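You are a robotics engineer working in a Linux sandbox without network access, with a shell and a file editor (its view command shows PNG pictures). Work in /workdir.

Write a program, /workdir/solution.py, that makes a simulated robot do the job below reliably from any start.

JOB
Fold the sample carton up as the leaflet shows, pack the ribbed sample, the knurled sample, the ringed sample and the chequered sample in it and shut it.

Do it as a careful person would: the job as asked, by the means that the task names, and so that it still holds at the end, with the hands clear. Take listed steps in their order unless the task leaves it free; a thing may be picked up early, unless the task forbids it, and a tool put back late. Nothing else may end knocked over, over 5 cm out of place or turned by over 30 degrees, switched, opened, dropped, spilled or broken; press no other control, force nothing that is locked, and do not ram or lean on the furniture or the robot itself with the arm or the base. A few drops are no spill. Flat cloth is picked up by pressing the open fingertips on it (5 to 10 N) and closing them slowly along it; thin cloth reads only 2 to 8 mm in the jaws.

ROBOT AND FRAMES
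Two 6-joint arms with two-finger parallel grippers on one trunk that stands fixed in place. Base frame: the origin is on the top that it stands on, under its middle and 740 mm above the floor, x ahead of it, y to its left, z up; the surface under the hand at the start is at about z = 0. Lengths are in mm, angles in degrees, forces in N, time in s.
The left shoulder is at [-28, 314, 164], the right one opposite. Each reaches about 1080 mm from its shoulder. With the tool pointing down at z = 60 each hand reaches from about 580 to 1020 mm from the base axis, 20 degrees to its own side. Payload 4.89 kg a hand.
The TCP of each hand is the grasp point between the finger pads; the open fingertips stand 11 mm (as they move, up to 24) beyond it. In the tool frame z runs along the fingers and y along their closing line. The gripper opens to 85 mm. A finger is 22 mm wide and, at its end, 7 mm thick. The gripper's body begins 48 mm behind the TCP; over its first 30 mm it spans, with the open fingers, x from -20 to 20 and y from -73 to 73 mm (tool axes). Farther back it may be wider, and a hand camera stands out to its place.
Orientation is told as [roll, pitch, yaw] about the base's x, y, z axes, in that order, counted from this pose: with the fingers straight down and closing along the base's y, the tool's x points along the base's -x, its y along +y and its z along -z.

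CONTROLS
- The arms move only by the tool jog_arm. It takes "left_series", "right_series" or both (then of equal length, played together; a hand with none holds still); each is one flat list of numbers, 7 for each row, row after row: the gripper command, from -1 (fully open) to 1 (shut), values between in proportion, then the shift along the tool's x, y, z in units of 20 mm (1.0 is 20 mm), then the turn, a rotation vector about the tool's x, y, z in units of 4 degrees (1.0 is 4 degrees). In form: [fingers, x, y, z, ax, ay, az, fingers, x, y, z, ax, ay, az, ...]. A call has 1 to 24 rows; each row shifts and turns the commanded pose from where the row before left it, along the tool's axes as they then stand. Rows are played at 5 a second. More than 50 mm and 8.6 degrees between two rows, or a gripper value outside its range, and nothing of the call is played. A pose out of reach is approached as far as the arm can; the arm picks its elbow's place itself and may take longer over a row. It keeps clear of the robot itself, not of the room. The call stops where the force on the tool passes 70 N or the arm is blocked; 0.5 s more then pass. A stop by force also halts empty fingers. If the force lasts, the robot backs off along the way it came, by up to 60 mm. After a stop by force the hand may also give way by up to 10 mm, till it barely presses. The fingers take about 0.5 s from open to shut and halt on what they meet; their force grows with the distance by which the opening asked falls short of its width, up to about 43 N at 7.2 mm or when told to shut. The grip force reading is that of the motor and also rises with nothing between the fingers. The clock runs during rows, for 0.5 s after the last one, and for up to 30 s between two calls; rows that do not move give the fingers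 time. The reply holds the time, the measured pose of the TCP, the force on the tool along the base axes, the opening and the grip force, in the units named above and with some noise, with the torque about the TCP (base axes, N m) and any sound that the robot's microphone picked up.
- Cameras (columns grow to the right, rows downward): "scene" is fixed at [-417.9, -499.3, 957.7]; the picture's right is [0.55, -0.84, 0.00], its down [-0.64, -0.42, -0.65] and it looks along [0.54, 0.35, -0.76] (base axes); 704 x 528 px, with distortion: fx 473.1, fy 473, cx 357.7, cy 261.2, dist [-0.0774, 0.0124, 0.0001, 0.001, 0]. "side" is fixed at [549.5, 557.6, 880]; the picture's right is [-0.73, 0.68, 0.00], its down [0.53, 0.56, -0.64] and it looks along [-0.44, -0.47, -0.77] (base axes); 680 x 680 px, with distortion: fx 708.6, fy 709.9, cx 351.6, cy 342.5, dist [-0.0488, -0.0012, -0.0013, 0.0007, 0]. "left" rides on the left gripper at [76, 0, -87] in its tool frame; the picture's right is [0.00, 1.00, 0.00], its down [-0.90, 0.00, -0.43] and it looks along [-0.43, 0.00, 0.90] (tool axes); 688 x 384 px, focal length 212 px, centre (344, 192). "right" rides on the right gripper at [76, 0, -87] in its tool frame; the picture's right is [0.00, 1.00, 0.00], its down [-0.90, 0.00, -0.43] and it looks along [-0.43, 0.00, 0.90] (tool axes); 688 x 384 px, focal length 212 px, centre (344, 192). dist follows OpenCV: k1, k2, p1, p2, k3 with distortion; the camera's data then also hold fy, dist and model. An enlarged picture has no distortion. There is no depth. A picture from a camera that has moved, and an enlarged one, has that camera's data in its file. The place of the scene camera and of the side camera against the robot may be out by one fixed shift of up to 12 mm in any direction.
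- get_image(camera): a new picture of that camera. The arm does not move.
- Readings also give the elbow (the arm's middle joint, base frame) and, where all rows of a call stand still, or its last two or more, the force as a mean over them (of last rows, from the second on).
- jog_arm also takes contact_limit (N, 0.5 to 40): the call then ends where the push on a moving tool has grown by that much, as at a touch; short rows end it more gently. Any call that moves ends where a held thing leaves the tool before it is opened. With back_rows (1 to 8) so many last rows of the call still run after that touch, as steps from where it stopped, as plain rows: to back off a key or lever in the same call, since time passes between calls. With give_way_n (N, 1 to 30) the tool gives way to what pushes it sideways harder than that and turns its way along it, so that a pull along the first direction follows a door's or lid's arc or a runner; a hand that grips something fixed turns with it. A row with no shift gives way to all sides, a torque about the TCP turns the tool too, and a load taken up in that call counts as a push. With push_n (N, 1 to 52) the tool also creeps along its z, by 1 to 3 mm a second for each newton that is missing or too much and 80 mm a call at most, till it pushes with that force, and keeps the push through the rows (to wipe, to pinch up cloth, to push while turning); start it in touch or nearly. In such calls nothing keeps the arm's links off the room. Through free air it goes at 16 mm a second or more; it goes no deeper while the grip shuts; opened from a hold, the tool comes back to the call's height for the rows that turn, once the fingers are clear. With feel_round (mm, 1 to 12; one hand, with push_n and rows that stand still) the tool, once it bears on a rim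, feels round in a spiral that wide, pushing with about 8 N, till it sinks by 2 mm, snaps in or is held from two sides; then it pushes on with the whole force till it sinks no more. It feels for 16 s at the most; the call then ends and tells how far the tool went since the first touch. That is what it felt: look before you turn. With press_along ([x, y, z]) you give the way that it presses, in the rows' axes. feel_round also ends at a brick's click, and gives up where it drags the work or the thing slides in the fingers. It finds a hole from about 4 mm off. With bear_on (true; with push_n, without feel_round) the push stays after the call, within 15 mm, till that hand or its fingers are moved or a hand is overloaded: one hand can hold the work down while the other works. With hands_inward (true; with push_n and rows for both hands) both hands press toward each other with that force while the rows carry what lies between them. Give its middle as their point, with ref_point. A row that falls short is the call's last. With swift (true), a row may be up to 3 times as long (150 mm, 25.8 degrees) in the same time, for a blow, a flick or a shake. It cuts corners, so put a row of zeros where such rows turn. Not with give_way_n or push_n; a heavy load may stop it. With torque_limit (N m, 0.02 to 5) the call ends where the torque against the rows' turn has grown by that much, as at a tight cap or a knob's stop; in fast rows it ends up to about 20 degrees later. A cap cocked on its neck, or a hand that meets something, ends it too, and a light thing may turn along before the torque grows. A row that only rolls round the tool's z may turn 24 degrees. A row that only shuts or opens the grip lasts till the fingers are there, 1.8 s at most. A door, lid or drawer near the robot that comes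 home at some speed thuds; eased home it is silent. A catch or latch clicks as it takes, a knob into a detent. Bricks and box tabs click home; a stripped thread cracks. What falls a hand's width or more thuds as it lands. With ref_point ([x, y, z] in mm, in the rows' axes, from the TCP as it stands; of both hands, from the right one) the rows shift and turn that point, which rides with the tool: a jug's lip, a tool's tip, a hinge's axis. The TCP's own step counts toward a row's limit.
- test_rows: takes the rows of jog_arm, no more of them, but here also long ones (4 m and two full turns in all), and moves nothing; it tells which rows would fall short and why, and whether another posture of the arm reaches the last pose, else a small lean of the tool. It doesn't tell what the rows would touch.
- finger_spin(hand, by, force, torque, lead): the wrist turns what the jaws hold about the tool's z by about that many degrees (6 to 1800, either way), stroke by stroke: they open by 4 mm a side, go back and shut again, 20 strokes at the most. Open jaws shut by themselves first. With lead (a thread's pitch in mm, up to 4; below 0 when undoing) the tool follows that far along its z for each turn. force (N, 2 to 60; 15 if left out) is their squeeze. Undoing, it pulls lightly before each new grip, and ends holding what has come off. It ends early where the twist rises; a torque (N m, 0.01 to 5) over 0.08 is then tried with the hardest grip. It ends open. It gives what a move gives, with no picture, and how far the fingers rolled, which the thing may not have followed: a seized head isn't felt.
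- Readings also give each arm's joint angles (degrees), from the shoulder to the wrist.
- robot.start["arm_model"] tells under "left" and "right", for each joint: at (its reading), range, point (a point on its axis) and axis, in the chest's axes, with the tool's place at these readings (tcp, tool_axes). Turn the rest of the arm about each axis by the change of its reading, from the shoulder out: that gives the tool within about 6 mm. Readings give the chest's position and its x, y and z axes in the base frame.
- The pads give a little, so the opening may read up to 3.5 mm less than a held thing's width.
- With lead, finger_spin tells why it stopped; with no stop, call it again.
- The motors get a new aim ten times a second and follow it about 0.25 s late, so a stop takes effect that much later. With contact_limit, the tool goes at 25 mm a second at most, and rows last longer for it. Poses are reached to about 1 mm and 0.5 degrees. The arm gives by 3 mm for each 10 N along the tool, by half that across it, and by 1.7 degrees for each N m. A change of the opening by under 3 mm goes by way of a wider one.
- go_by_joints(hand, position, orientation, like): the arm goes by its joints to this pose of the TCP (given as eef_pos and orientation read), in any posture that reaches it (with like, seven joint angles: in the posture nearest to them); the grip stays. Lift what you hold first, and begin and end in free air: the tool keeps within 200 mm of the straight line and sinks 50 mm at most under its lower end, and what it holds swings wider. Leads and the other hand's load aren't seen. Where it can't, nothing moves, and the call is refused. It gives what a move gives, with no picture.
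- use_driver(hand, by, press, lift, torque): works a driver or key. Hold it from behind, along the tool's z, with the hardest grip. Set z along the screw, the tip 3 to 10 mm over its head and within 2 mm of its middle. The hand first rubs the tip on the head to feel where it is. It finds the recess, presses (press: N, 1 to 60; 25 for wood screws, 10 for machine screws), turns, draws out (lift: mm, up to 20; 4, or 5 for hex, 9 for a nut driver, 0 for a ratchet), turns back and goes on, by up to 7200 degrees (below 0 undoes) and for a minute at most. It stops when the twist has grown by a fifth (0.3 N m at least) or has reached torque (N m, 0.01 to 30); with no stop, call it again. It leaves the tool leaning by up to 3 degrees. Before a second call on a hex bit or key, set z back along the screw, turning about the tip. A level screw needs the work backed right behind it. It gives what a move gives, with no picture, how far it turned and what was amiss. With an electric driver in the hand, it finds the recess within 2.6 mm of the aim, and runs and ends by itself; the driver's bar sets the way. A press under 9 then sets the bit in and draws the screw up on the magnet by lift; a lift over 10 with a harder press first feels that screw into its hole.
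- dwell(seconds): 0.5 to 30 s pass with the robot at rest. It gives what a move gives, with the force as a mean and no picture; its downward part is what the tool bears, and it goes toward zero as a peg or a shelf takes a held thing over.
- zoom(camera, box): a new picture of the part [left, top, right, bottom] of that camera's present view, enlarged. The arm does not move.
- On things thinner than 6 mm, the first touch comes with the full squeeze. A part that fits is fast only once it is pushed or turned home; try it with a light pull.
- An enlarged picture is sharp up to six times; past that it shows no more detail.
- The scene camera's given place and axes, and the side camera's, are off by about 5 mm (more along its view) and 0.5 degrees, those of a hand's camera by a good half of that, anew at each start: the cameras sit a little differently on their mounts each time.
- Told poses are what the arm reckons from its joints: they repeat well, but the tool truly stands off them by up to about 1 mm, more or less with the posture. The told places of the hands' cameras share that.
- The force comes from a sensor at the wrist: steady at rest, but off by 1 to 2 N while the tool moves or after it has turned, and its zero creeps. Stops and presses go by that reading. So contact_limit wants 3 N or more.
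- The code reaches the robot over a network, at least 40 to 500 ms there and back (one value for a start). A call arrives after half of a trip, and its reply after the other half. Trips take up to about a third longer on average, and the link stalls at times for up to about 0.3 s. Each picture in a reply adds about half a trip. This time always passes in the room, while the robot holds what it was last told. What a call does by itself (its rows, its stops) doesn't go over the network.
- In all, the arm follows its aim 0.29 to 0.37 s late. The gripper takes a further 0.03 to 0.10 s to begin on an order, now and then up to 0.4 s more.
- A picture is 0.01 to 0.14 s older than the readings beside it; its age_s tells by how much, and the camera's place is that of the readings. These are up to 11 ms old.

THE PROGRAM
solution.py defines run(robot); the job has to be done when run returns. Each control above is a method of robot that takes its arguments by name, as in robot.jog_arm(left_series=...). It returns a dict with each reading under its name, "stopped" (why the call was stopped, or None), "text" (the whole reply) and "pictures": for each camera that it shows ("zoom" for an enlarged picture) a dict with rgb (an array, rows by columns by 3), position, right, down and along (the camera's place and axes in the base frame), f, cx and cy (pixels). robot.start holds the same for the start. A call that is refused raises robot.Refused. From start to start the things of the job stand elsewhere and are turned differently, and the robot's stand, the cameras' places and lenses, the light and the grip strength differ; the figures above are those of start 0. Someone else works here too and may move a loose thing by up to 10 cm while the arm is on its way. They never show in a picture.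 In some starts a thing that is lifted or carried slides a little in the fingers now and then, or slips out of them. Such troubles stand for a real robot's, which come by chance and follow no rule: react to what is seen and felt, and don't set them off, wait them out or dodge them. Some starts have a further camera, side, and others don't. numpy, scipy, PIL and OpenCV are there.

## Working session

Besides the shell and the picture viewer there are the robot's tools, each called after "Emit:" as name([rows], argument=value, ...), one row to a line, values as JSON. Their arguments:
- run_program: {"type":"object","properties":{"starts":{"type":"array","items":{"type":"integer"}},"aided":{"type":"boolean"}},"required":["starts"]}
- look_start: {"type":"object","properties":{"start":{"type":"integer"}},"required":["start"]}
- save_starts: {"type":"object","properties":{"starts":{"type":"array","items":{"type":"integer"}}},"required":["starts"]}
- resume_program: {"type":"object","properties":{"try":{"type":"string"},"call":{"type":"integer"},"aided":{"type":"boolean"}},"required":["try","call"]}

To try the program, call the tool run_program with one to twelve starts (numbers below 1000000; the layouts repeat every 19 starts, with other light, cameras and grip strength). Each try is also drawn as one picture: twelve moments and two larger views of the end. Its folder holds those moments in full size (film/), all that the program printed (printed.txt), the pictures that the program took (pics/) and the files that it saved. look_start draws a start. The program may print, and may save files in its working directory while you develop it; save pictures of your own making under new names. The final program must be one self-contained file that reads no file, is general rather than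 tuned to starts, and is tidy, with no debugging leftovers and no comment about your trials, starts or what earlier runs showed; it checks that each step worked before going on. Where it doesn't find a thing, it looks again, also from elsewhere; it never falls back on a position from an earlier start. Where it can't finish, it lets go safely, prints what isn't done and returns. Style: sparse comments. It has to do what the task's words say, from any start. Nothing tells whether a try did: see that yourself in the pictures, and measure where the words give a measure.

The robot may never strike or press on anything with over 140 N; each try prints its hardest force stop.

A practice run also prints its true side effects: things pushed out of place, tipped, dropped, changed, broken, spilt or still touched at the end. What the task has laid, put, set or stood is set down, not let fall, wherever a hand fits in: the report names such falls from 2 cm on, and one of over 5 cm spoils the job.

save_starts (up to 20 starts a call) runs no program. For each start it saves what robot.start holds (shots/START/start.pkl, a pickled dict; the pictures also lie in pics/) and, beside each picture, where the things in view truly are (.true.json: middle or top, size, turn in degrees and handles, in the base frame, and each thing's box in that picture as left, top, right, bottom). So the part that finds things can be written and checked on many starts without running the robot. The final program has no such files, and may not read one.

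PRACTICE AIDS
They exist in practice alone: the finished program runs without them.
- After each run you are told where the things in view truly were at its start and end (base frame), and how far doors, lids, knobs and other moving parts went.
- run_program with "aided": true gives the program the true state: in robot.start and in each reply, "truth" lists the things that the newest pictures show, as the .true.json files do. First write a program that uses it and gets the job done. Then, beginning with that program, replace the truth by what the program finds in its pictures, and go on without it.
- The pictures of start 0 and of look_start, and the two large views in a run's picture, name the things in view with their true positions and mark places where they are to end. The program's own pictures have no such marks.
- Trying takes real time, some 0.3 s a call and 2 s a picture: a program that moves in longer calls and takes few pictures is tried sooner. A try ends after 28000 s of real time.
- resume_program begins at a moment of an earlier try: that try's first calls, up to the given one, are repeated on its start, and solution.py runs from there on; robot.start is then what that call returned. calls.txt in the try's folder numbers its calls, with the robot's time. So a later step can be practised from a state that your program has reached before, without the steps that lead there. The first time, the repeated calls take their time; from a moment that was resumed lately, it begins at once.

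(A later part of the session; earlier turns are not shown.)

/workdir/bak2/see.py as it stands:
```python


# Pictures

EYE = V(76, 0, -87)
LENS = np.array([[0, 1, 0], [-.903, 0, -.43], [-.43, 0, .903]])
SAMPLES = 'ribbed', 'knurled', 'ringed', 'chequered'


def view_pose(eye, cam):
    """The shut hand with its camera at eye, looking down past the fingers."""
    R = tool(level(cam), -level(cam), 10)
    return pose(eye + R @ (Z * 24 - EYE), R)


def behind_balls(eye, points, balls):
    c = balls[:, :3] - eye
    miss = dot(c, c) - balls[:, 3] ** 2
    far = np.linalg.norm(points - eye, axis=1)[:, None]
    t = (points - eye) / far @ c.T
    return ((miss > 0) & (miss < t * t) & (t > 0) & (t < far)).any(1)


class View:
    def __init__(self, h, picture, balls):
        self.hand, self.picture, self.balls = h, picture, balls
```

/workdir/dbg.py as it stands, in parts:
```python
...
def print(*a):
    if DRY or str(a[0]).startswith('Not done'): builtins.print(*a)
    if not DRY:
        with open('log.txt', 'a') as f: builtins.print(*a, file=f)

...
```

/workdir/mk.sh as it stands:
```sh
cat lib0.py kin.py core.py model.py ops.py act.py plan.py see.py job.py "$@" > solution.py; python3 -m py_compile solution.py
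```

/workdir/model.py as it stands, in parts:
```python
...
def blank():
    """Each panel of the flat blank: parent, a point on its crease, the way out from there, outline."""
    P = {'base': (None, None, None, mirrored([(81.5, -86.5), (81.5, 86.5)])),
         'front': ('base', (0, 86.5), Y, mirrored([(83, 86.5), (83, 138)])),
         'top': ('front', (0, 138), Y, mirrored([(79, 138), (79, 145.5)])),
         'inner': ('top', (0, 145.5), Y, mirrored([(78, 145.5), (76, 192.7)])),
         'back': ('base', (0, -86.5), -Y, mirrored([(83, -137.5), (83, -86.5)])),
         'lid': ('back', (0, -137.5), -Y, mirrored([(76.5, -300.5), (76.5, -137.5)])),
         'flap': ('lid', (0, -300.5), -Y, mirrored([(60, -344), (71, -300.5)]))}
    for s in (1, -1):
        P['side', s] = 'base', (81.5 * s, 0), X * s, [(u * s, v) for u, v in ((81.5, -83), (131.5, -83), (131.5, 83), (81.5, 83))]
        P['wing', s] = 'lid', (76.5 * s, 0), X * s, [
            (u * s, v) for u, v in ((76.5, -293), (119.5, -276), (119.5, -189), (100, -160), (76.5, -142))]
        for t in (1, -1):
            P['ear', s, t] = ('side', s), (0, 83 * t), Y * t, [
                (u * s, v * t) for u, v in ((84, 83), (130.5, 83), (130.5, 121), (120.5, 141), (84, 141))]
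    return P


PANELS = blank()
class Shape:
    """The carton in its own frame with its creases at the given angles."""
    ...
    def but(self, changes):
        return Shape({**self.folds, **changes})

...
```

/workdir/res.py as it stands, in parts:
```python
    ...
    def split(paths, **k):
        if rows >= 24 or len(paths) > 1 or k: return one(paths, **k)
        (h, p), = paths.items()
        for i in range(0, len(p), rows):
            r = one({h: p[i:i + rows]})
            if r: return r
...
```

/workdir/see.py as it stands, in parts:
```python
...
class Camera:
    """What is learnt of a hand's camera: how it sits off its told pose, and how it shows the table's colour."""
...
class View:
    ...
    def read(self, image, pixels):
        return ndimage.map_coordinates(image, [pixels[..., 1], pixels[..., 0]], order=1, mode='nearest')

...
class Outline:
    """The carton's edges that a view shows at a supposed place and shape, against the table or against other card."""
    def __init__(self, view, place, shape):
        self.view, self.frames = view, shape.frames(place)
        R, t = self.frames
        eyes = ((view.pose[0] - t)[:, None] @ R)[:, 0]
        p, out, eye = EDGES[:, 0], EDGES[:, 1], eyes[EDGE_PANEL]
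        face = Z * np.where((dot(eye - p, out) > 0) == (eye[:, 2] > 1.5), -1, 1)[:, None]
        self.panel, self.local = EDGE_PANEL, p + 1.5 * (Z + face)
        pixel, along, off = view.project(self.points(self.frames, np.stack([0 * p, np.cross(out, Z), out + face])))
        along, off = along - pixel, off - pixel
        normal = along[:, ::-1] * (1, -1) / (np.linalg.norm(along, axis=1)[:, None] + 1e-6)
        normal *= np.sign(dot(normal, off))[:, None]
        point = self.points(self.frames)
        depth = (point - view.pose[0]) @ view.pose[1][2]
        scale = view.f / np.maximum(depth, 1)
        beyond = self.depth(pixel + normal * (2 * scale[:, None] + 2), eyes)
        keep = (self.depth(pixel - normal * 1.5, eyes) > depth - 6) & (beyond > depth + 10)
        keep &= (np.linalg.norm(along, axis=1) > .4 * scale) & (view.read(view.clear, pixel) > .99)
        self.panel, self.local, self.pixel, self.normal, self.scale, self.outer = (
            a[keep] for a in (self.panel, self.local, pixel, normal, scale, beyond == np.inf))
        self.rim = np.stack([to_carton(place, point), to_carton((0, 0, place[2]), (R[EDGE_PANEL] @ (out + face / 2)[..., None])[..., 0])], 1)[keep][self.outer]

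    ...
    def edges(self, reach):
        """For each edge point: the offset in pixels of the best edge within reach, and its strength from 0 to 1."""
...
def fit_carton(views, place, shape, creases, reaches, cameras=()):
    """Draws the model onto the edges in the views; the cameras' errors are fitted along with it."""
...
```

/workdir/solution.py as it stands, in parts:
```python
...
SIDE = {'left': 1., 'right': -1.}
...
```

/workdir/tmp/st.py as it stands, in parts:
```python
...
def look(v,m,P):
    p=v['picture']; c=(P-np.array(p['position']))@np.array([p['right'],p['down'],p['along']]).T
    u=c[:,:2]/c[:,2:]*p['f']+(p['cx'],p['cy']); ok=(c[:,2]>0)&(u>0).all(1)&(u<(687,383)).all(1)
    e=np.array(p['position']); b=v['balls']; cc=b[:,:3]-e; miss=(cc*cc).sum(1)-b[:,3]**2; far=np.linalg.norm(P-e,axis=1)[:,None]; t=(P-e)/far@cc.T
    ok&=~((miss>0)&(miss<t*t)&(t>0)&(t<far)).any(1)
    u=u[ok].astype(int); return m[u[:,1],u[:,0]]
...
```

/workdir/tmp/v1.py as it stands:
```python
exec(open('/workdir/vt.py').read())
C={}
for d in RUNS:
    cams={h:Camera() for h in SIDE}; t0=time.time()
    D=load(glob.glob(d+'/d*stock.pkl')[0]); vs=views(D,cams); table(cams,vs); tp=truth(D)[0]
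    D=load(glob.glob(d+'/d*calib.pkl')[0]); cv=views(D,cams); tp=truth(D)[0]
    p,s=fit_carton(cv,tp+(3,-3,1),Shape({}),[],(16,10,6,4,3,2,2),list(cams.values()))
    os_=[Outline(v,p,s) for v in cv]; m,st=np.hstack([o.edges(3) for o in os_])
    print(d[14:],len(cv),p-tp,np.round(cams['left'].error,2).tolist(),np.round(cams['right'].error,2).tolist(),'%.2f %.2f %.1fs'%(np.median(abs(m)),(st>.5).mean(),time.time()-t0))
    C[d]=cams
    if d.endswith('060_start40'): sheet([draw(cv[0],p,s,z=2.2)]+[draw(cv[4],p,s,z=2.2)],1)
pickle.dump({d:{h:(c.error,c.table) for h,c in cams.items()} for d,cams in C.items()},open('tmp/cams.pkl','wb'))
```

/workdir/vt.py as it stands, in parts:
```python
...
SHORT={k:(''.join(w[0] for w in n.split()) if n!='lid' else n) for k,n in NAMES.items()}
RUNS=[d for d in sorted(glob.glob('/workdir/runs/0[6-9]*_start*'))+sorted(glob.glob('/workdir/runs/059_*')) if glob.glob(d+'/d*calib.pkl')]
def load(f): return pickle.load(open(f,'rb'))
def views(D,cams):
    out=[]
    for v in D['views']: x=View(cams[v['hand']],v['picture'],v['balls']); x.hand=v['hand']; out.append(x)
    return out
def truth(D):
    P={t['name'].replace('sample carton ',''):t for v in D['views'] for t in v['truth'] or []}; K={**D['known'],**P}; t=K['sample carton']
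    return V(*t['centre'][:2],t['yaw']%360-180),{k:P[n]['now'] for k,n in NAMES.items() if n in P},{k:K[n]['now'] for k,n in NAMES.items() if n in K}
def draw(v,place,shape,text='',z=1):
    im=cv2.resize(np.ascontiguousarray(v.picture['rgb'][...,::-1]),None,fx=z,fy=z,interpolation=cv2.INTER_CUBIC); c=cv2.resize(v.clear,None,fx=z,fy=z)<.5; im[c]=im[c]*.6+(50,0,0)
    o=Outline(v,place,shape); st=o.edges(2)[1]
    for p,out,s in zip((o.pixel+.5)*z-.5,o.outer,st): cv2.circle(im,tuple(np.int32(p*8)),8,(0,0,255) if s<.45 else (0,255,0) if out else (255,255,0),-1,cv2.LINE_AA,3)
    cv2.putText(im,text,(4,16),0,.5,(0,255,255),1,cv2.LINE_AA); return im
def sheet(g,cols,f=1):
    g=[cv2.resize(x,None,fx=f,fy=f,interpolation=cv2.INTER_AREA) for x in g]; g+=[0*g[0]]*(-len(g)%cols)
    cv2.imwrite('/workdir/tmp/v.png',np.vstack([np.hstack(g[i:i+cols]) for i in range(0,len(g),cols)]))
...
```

View /workdir/tmp/v.png

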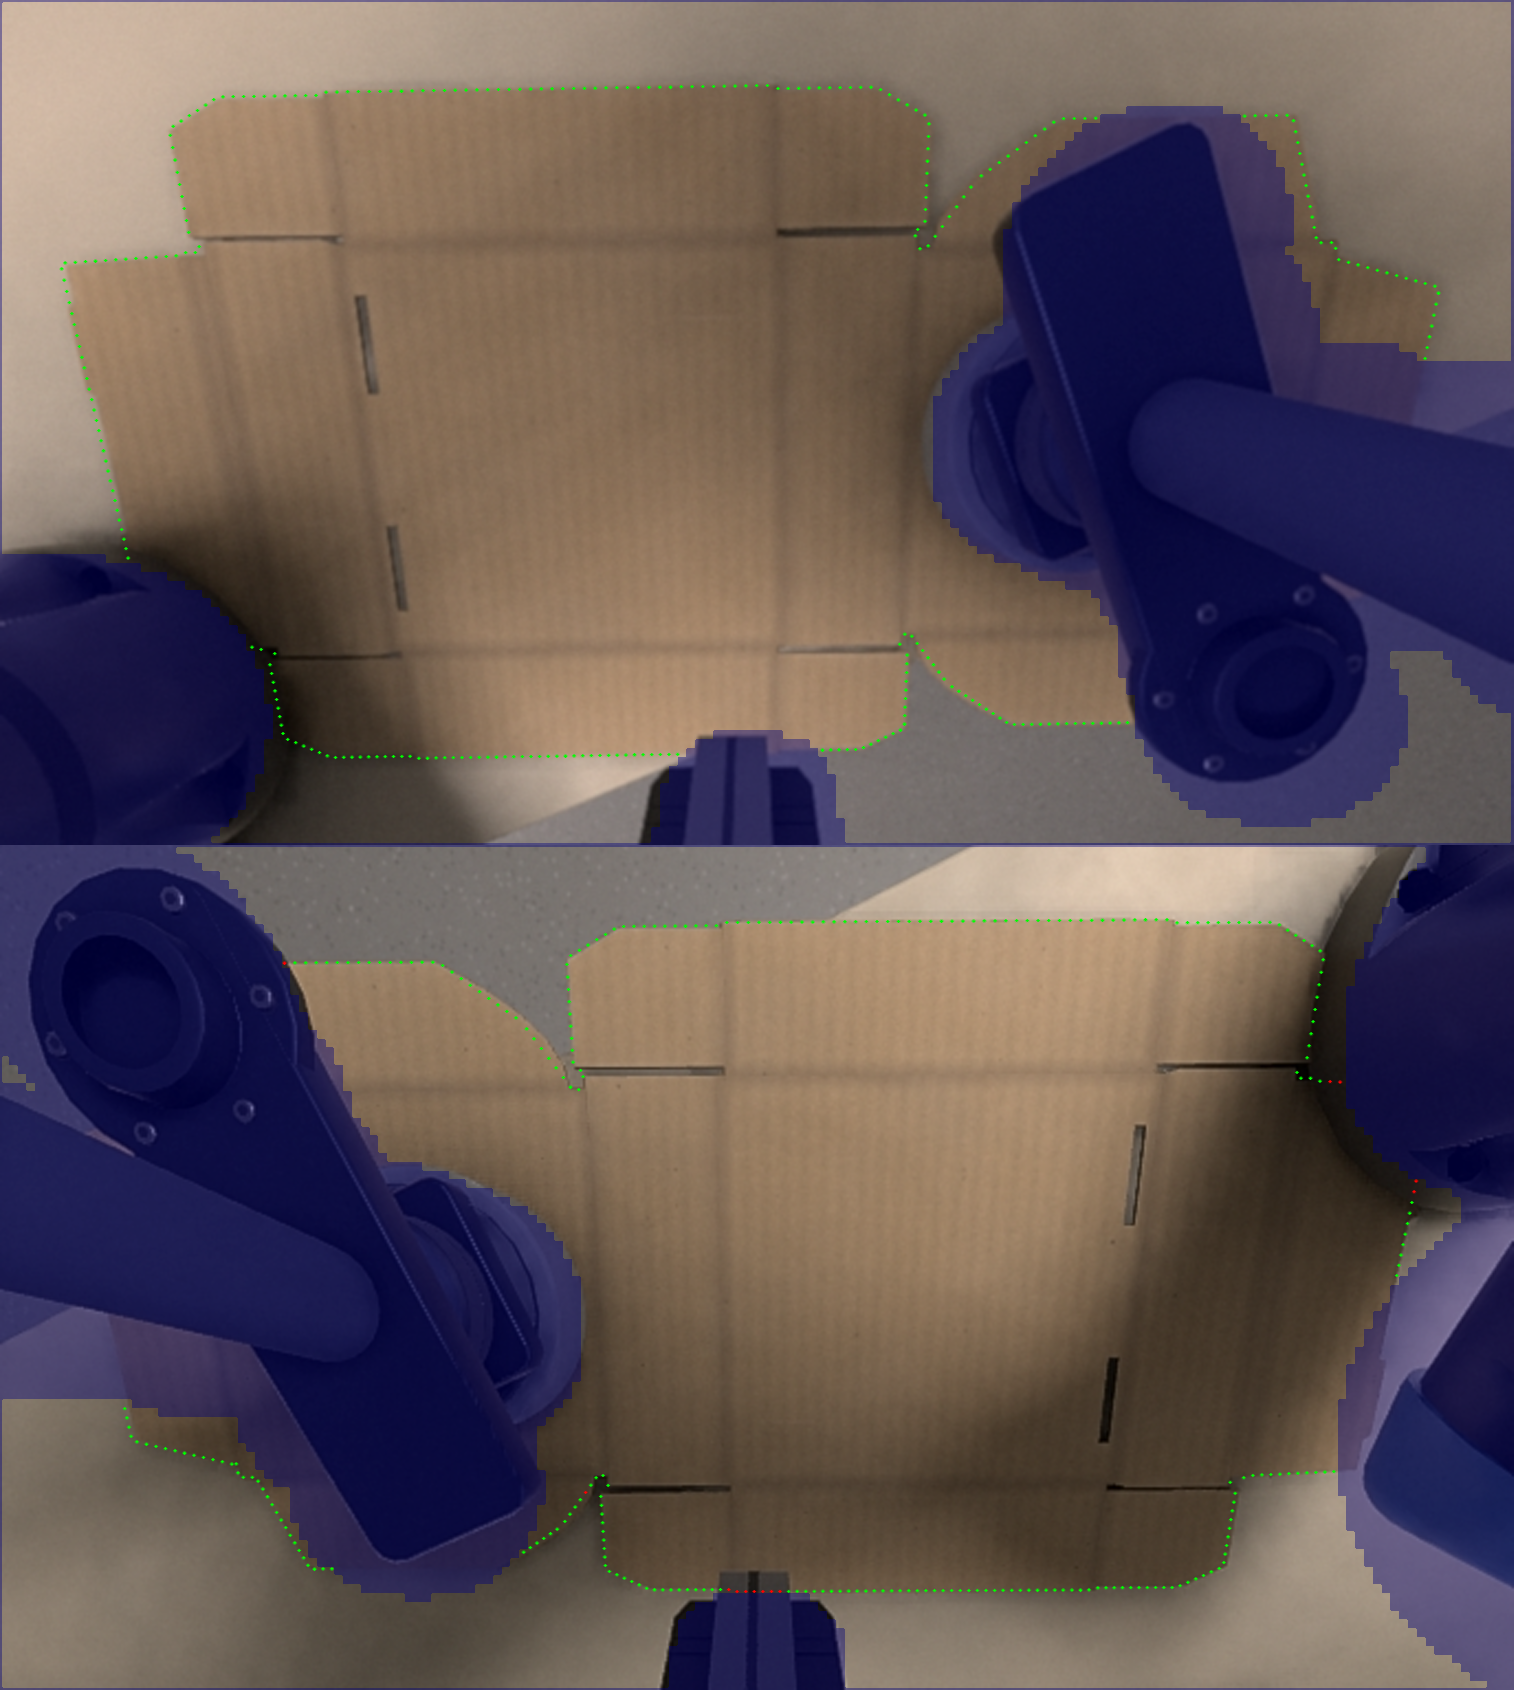

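```bash
cd /workdir && cat > tmp/v2.py <<'EOF'
exec(open('/workdir/vt.py').read())
import collections
R=collections.defaultdict(list); E=pickle.load(open('tmp/cams.pkl','rb'))
for d in RUNS:
    cams={h:Camera() for h in SIDE}
    for h in SIDE: cams[h].error,cams[h].table=E[d][h]
    D=load(glob.glob(d+'/d*calib.pkl')[0]); cv=views(D,cams); tp=truth(D)[0]
    p,s=fit_carton(cv,tp,Shape({}),[],(3,2),list(cams.values()))
    for v in cv:
        o=Outline(v,p,s); m,st=o.edges(6)
        for k,l,mm,ss,sc in zip(o.panel,o.local,m,st,o.scale):
            if ss>.6: R[k,round(l[0],1),round(l[1],1)].append(mm/sc)
N=list(PANELS)
for k in range(len(N)):
    r=[(a[1],a[2],np.median(x)) for a,x in R.items() if a[0]==k and len(x)>8]
    idx={(round(e[0,0],1),round(e[0,1],1)):i for i,e in enumerate(EDGES) if EDGE_PANEL[i]==k}
    r.sort(key=lambda a:idx[a[0],a[1]])
    if r: print(N[k],' '.join('%.0f,%.0f:%.1f'%a for a in r[::2]))
EOF
python3 tmp/v2.py
```

```text
front -81,138:-1.0
top 79,144:-0.9 -79,140:-0.7
inner 76,191:-0.6 76,183:-0.4 77,175:-0.3 77,167:-0.2 77,159:-0.1 78,151:0.0 -74,193:-1.2 -66,193:-1.2 -58,193:2.0 -50,193:2.2 -42,193:2.2 -34,193:2.4 -26,193:-0.7 -18,193:-0.8 -10,193:-0.8 -2,193:-1.0 6,193:-0.8 14,193:-0.9 22,193:-0.9 30,193:1.7 38,193:1.9 46,193:1.9 54,193:1.8 62,193:-0.4 70,193:-1.2 -78,148:0.0 -78,155:-0.0 -77,163:-0.1 -77,171:-0.3 -77,179:-0.5 -76,187:-0.7
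back 81,-138:1.6
lid 74,-300:0.2 -70,-300:0.9 76,-140:2.0 76,-294:1.5 -76,-298:0.9 -76,-144:1.2
flap 58,-344:-1.3 50,-344:-1.2 42,-344:-1.2 34,-344:-1.2 26,-344:-1.2 18,-344:-1.3 10,-344:-1.1 2,-344:-1.1 -6,-344:-1.1 -14,-344:-1.1 -22,-344:-1.0 -30,-344:-1.1 -38,-344:-1.0 -46,-344:-0.9 -54,-344:-0.9 70,-302:0.9 68,-310:0.7 66,-318:0.5 64,-326:0.3 62,-334:0.1 60,-342:-0.2 -62,-338:-0.0 -64,-330:0.1 -66,-322:0.4 -68,-314:0.6 -70,-306:0.8
('side', 1) 132,81:-0.2 132,73:0.2 132,65:0.1 132,57:0.2 132,49:0.2 132,42:0.2 132,34:0.2 132,26:0.2 132,18:0.2 132,10:0.2 132,2:0.2 132,-6:0.2 132,-14:0.2 132,-22:0.2 132,-30:0.2 132,-38:0.2 132,-46:0.2 132,-53:0.2 132,-61:0.2 132,-69:0.2 132,-77:0.1
('wing', 1) 118,-277:0.5 110,-280:0.8 103,-282:0.9 96,-285:0.8 89,-288:0.7 82,-291:0.7 120,-191:-0.7 120,-199:-0.1 120,-207:-0.1 120,-215:-0.1 120,-223:-0.1 120,-230:-0.1 120,-238:-0.1 120,-246:-0.1 120,-254:-0.1 120,-262:-0.1 120,-270:-0.1 101,-162:1.0 105,-168:1.1 110,-174:0.9 114,-181:0.0 118,-187:-1.0 82,-146:0.9 88,-151:2.6 95,-156:2.1
('ear', 1, 1) 130,119:-0.5 130,112:-0.6 130,104:-0.6 130,96:-0.6 130,89:-0.7 121,139:-0.3 125,133:-0.1 128,126:-0.1 86,141:0.2 94,141:0.3 102,141:0.4 110,141:0.4 118,141:0.2
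('ear', 1, -1) 84,-139:-0.3 130,-115:-0.5 130,-108:-0.6 130,-100:-0.6 130,-92:-0.7 130,-85:0.1 123,-136:-0.1 126,-129:-0.2 130,-123:-0.4 90,-141:1.0 98,-141:0.9 106,-141:0.9 114,-141:0.9
('side', -1) -132,81:-0.3 -132,73:0.1 -132,65:0.1 -132,57:0.2 -132,49:0.2 -132,42:0.2 -132,34:0.2 -132,26:0.1 -132,18:0.1 -132,10:0.1 -132,2:0.2 -132,-6:0.2 -132,-14:0.2 -132,-22:0.2 -132,-30:0.2 -132,-38:0.2 -132,-46:0.2 -132,-53:0.2 -132,-61:0.2 -132,-69:0.2 -132,-77:0.1
('wing', -1) -118,-277:0.7 -110,-280:0.8 -103,-282:0.8 -96,-285:0.8 -89,-288:0.9 -82,-291:0.8 -120,-191:-0.4 -120,-199:0.0 -120,-207:0.0 -120,-215:-0.0 -120,-223:0.0 -120,-230:0.1 -120,-238:0.1 -120,-246:0.1 -120,-254:0.2 -120,-262:0.1 -120,-270:0.2 -101,-162:0.9 -105,-168:1.1 -110,-174:1.0 -114,-181:0.2 -118,-187:-0.8 -82,-146:0.8 -88,-151:2.6 -95,-156:2.0
('ear', -1, 1) -130,119:-0.7 -130,112:-0.6 -130,104:-0.7 -130,96:-0.8 -130,89:-0.8 -121,139:-0.2 -125,133:-0.1 -128,126:-0.2 -86,141:0.7 -94,141:0.7 -102,141:0.6 -110,141:0.5 -118,141:0.3
('ear', -1, -1) -84,-139:-0.2 -130,-115:-0.6 -130,-108:-0.5 -130,-100:-0.6 -130,-92:-0.8 -130,-85:0.2 -123,-136:-0.1 -126,-129:-0.0 -130,-123:-0.3 -90,-141:1.0 -98,-141:1.0 -106,-141:1.0 -114,-141:0.8
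```

```bash
cd /workdir && python3 - <<'EOF'
def sub(f, a, b):
    s = open(f).read(); assert s.count(a) == 1, (f, a); open(f, 'w').write(s.replace(a, b))
sub('model.py', "((76.5, -293), (119.5, -276), (119.5, -189), (100, -160), (76.5, -142))", "((76.5, -294), (119.5, -277), (119.5, -190), (107, -167), (90, -149), (76.5, -142))")
sub('model.py', "((84, 83), (130.5, 83), (130.5, 121), (120.5, 141), (84, 141))", "((84, 83), (130, 83), (130, 121), (120.5, 141.5), (84, 141.5))")
sub('see.py', "p + 1.5 * (Z + face)", "p + .8 * out + 1.5 * (Z + face)")
EOF
cat >> see.py <<'EOF'


# Creases that bend together, and the ways that they are found standing.
CHAINS = {('front', 'top', 'inner'): ((0, 0, 0), (16, 7, 7), (45, 45, 60), (90, 80, 100)),
          ('back', 'lid'): ((0, 0), (38, 0), (55, 15), (70, 40), (85, 65), (89, 91))}
SWINGS = {'front': (-6, 100, 2.5), 'top': (-6, 100, 6), 'back': (-4, 100, 1), 'lid': (-15, 98, 1.5)}


def read_carton(view, place, shape, creases):
    """The carton's place and shape in a view, the given creases tried at all angles; and the share of its edges found."""
    free = [name for name in PANELS if name in creases or name in shape.folds]
    settle = lambda place, shape, *reaches: fit_carton([view], place, shape, free, reaches)
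    score = lambda guess: Outline(view, *guess).score()
    guesses = [shape] + [shape.but(dict(zip(chain, angles))) for chain, ways in CHAINS.items() if {*chain} & {*creases} for angles in ways]
    place, shape = max((settle(place, guess, 18, 10, 5, 3) for guess in guesses), key=score)
    for name in free:
        if name in creases:
            angles = [shape[name], *np.arange(*SWINGS.get(name, (-45, 125, 4)))]
            shape = max((shape.but({name: a}) for a in angles), key=lambda s: score((place, s)) - abs(s[name] - shape[name]) / 40)
    place, shape = settle(place, shape, 5, 3, 2)
    strength = Outline(view, place, shape).edges(2)[1]
    return place, shape, (strength > .45).sum() / max(len(strength), 100)
EOF
python3 tmp/v1.py | awk '{print}' | head -3
cat > tmp/v3.py <<'EOF'
exec(open('/workdir/vt.py').read())
import multiprocessing as mp
E=pickle.load(open('tmp/cams.pkl','rb'))
def one(f):
    d=os.path.dirname(f); cams={h:Camera() for h in SIDE}
    for h in SIDE: cams[h].error,cams[h].table=E[d][h]
    D=load(f); v=views(D,cams)[0]; tp,tf,kf=truth(D); t0=time.process_time()
    p,s,q=read_carton(v,D['place'],Shape(D['folds']),D['more']['creases'])
    return dict(f=f,p=p,folds=s.folds,q=q,tp=tp,tf=tf,kf=kf,cr=D['more']['creases'],t=time.process_time()-t0,p0=D['place'])
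if __name__=='__main__':
    fs=[f for d in RUNS if sys.argv[1] in d for f in sorted(glob.glob(d+'/d*look.pkl'))]
    with mp.Pool(2) as P: R=P.map(one,fs,4)
    pickle.dump(R,open('tmp/looks.pkl','wb'))
EOF
cat > tmp/v4.py <<'EOF'
exec(open('/workdir/vt.py').read())
import collections
R=load('tmp/looks.pkl'); e=np.array([r['p']-r['tp'] for r in R]); print(len(R),'cpu',np.mean([r['t'] for r in R]),'place err pct',np.percentile(np.hypot(*e[:,:2].T),[50,90,98,100]),np.percentile(abs(e[:,2]),[50,90,98,100]),'q',np.percentile([100*r['q'] for r in R],[0,2,10,50]))
A=collections.defaultdict(list)
for r in R:
    bad=[]
    for k,a in r['folds'].items():
        if k in r['tf']:
            A[k if isinstance(k,str) else k[0]].append(a-r['tf'][k])
            if abs(a-r['tf'][k])>(25 if k in('top','inner') else 9): bad.append('%s%s %.0f/%.0f'%(SHORT[k],'*'*(k in r['cr']),a,r['tf'][k]))
    d=r['p']-r['tp']
    if bad or np.hypot(*d[:2])>3.5 or abs(d[2])>1.3 or r['q']<.75: print(r['f'][14:-9].replace('_start','/'),d,'q%.2f'%r['q'],*bad)
for k,a in A.items(): print(k,len(a),np.percentile(a,[2,10,50,90,98]))
EOF
export OMP_NUM_THREADS=1 OPENBLAS_NUM_THREADS=1; time python3 tmp/v3.py 060_; python3 tmp/v4.py | cut -c1-130 | tail -75
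```

```text
060_start33 5 [0.  0.5 0.5] [-1.7, 1.33, -4.96, 0.06, -0.04, -0.03] [-4.01, -1.49, 4.94, -0.08, 0.23, 0.28] 0.30 0.99 0.6s
060_start39 6 [ 1.  -0.7  0.3] [-2.69, -1.76, -1.53, 0.13, -0.29, 0.07] [1.67, -0.35, 6.68, 0.05, -0.08, -0.03] 0.38 0.99 0.6s
060_start40 5 [-1.1 -1.   0.9] [3.62, -0.32, 3.16, 0.04, 0.07, -0.14] [0.15, 3.65, -0.26, 0.09, -0.21, 0.3] 0.30 0.98 0.6s
330 cpu 0.8136262001909091 place err pct [ 1.2  2.7  6.6 87.4] [ 0.2  0.5  0.7 28.1] q [32.2 83.1 94.2 97.9]
060/33/d132 [0.1 0.5 0.4] q0.92 rfe -10/-34
060/33/d432 [ 4.4 -4.3  0.8] q0.95 lf* 70/91
060/39/d098 [ 0.9 -2.  -0.5] q0.98 rfe* -2/-14
060/39/d188 [2.5 0.1 0.1] q0.99 wt* 38/80 iw* 2/99
060/39/d374 [-0.9  0.6 -0.3] q0.93 lf* 51/-26 lid* 17/51
060/39/d387 [-0.2  2.9 -0.3] q0.89 lid* 20/51
060/39/d400 [-0.   2.1 -0.3] q0.90 lid* 22/51
060/39/d420 [  4.4 -78.5  -0.3] q0.55 lf* 67/-24 bw* 70/50
060/40/d255 [-1.9  0.1  0.8] q0.99 rfe* 80/90 iw* -24/99
060/40/d452 [ 4.6 -5.6  0.3] q1.00 lid* 79/93
060/41/d234 [ 0.6 -0.3 -0.4] q0.99 wt* 39/79
060/42/d057 [-0.3 -1.4  0.3] q0.96 lbe* -11/1
060/42/d502 [ 0.4 -3.6  0.1] q1.00
060/43/d240 [ 1.  -0.6 -0.2] q0.99 wt* 39/79 iw* 1/100
060/43/d270 [ 0.9 -1.8  0. ] q0.99 rfe 80/90
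060/43/d292 [ 0.3 -0.3 -0.1] q0.98 lfe 80/90
060/43/d447 [-3.1 -1.7 -0.4] q0.81 fw 99/90 lf* 83/51 lid* 21/36
060/43/d469 [-1.6 -0.3 -0.5] q0.91 lf* 86/53 lid* 14/40
060/43/d490 [-2.8 -1.6 -0.5] q0.87 lf* 89/55 lid* 18/40
060/43/d511 [ 2.6  0.1 -0.7] q0.93 lf* 95/56 lid* 14/41
060/43/d531 [ 1.2 -0.9 -0.7] q0.83 lf* 90/56 bw* 62/49 lid* 20/41
060/43/d551 [-0.8 -5.6 -0.7] q0.95 lf* 68/56
060/44/d247 [-14.8 -11.8   2.9] q0.47 iw* -1/66
060/44/d256 [ 0.4 -0.2  0.1] q0.92 rfe 100/85
060/44/d276 [ 0.4 -1.   0. ] q0.93 rfe 111/85
060/44/d299 [-0.1 -0.  -0.4] q0.93 rfe 111/85
060/44/d308 [ 0.2 -0.5 -0.2] q0.94 rfe 110/85
060/44/d330 [0.  0.3 0.3] q0.93 rfe 110/85
060/44/d347 [ 0.2 -0.7  0.3] q0.95 lid* 12/-1
060/44/d484 [-10.7 -30.8  -1.7] q0.61 rs 104/88 rbe 77/86 lf* 88/-5 rlw 109/93 bw* 70/46 lid* 3/27
060/44/d505 [ 42.7 -10.  -28.1] q0.36 wt 87/49 lf* 88/-6 rlw 105/93 lid* 7/29
060/45/d247 [ 1.  -0.9 -0.1] q0.99 wt* 31/81 iw* 2/98
060/45/d281 [-0.7 -0.5 -0.1] q0.99 rfe 80/90
060/47/d125 [-0.3  0.6  0.4] q0.92 rfe 19/-48
060/47/d240 [1.8 0.2 0.4] q0.99 wt* 28/81 iw* 4/98
060/47/d251 [ 0.3  0.4 -0.1] q0.99 lfe 80/90
060/47/d274 [ 0.2 -0.2 -0.4] q0.99 rfe 80/90
060/47/d437 [ 4.7 -4.  -0.1] q0.95 lf* 71/91
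060/48/d252 [ 0.6 -1.3  0.4] q0.99 iw* -24/109
060/48/d263 [ 0.1 -1.5 -0.3] q1.00 iw 109/65
060/48/d314 [ 1.7  0.2 -0. ] q0.92 llw* 104/94
060/50/d268 [-0.5  0.2  0.4] q0.98 wt* 31/80 iw* 2/99
060/50/d451 [ 1.2 -8.6  0.2] q1.00 lid* 80/94
060/54/d221 [-0.5 -0.3 -0.3] q0.99 wt* 36/79 iw* 4/100
060/54/d251 [-0.1  0.9 -0.4] q0.99 lfe 79/90
060/54/d437 [4.9 1.1 0.3] q0.91 llw 110/91 bw* 52/32 lid* -18/-1
060/54/d482 [-30.8 -81.8   8.8] q0.32 lf* 88/43 bw* 78/40 lid* -1/11
side 593 [-1.2 -0.6  0.3  1.3  3.2]
ear 922 [-7.9 -3.2 -0.2  3.8  5.8]
front 34 [-7.1 -4.8  0.7  2.9  6.6]
top 150 [-43.1 -11.2  -2.5  -0.7   5.1]
inner 74 [-112.   -85.9   -0.1    3.3   22.1]
wing 281 [-3.8 -1.3  0.1  2.7  5.4]
flap 112 [-2.2 -0.1  1.2  4.1 88.2]
back 101 [-6.  -4.6 -1.   0.6 20.1]
lid 109 [-28.4 -14.3   1.2   6.3   6.9]
real	3m34.964s
user	4m32.308s
sys	0m1.830s
```

```bash
cd /workdir && cat > tmp/v5.py <<'EOF'
exec(open('/workdir/vt.py').read())
E=load('tmp/cams.pkl'); R={r['f']:r for r in load('tmp/looks.pkl')}; g=[]
for a in sys.argv[1:]:
    run,st,n=a.split('/'); d=f'/workdir/runs/{run}_start{st}'; f=f'{d}/{n}_look.pkl'; cams={h:Camera() for h in SIDE}
    for h in SIDE: cams[h].error,cams[h].table=E[d][h]
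    D=load(f); v=views(D,cams)[0]; r=R[f]; T=Shape(r['kf']); S=Shape(r['folds'])
    g+=[draw(v,r['p'],S,a+' fit %.0f'%Outline(v,r['p'],S).score()),draw(v,r['tp'],T,'true %.0f '%Outline(v,r['tp'],T).score()+' '.join('%s%.0f'%(SHORT[k],r['kf'][k]) for k in ('back','lid','flap','front')))]
sheet(g,2)
EOF
python3 tmp/v5.py 060/40/d452 060/50/d451 060/33/d432 060/39/d374
```

```text
(no output)
```

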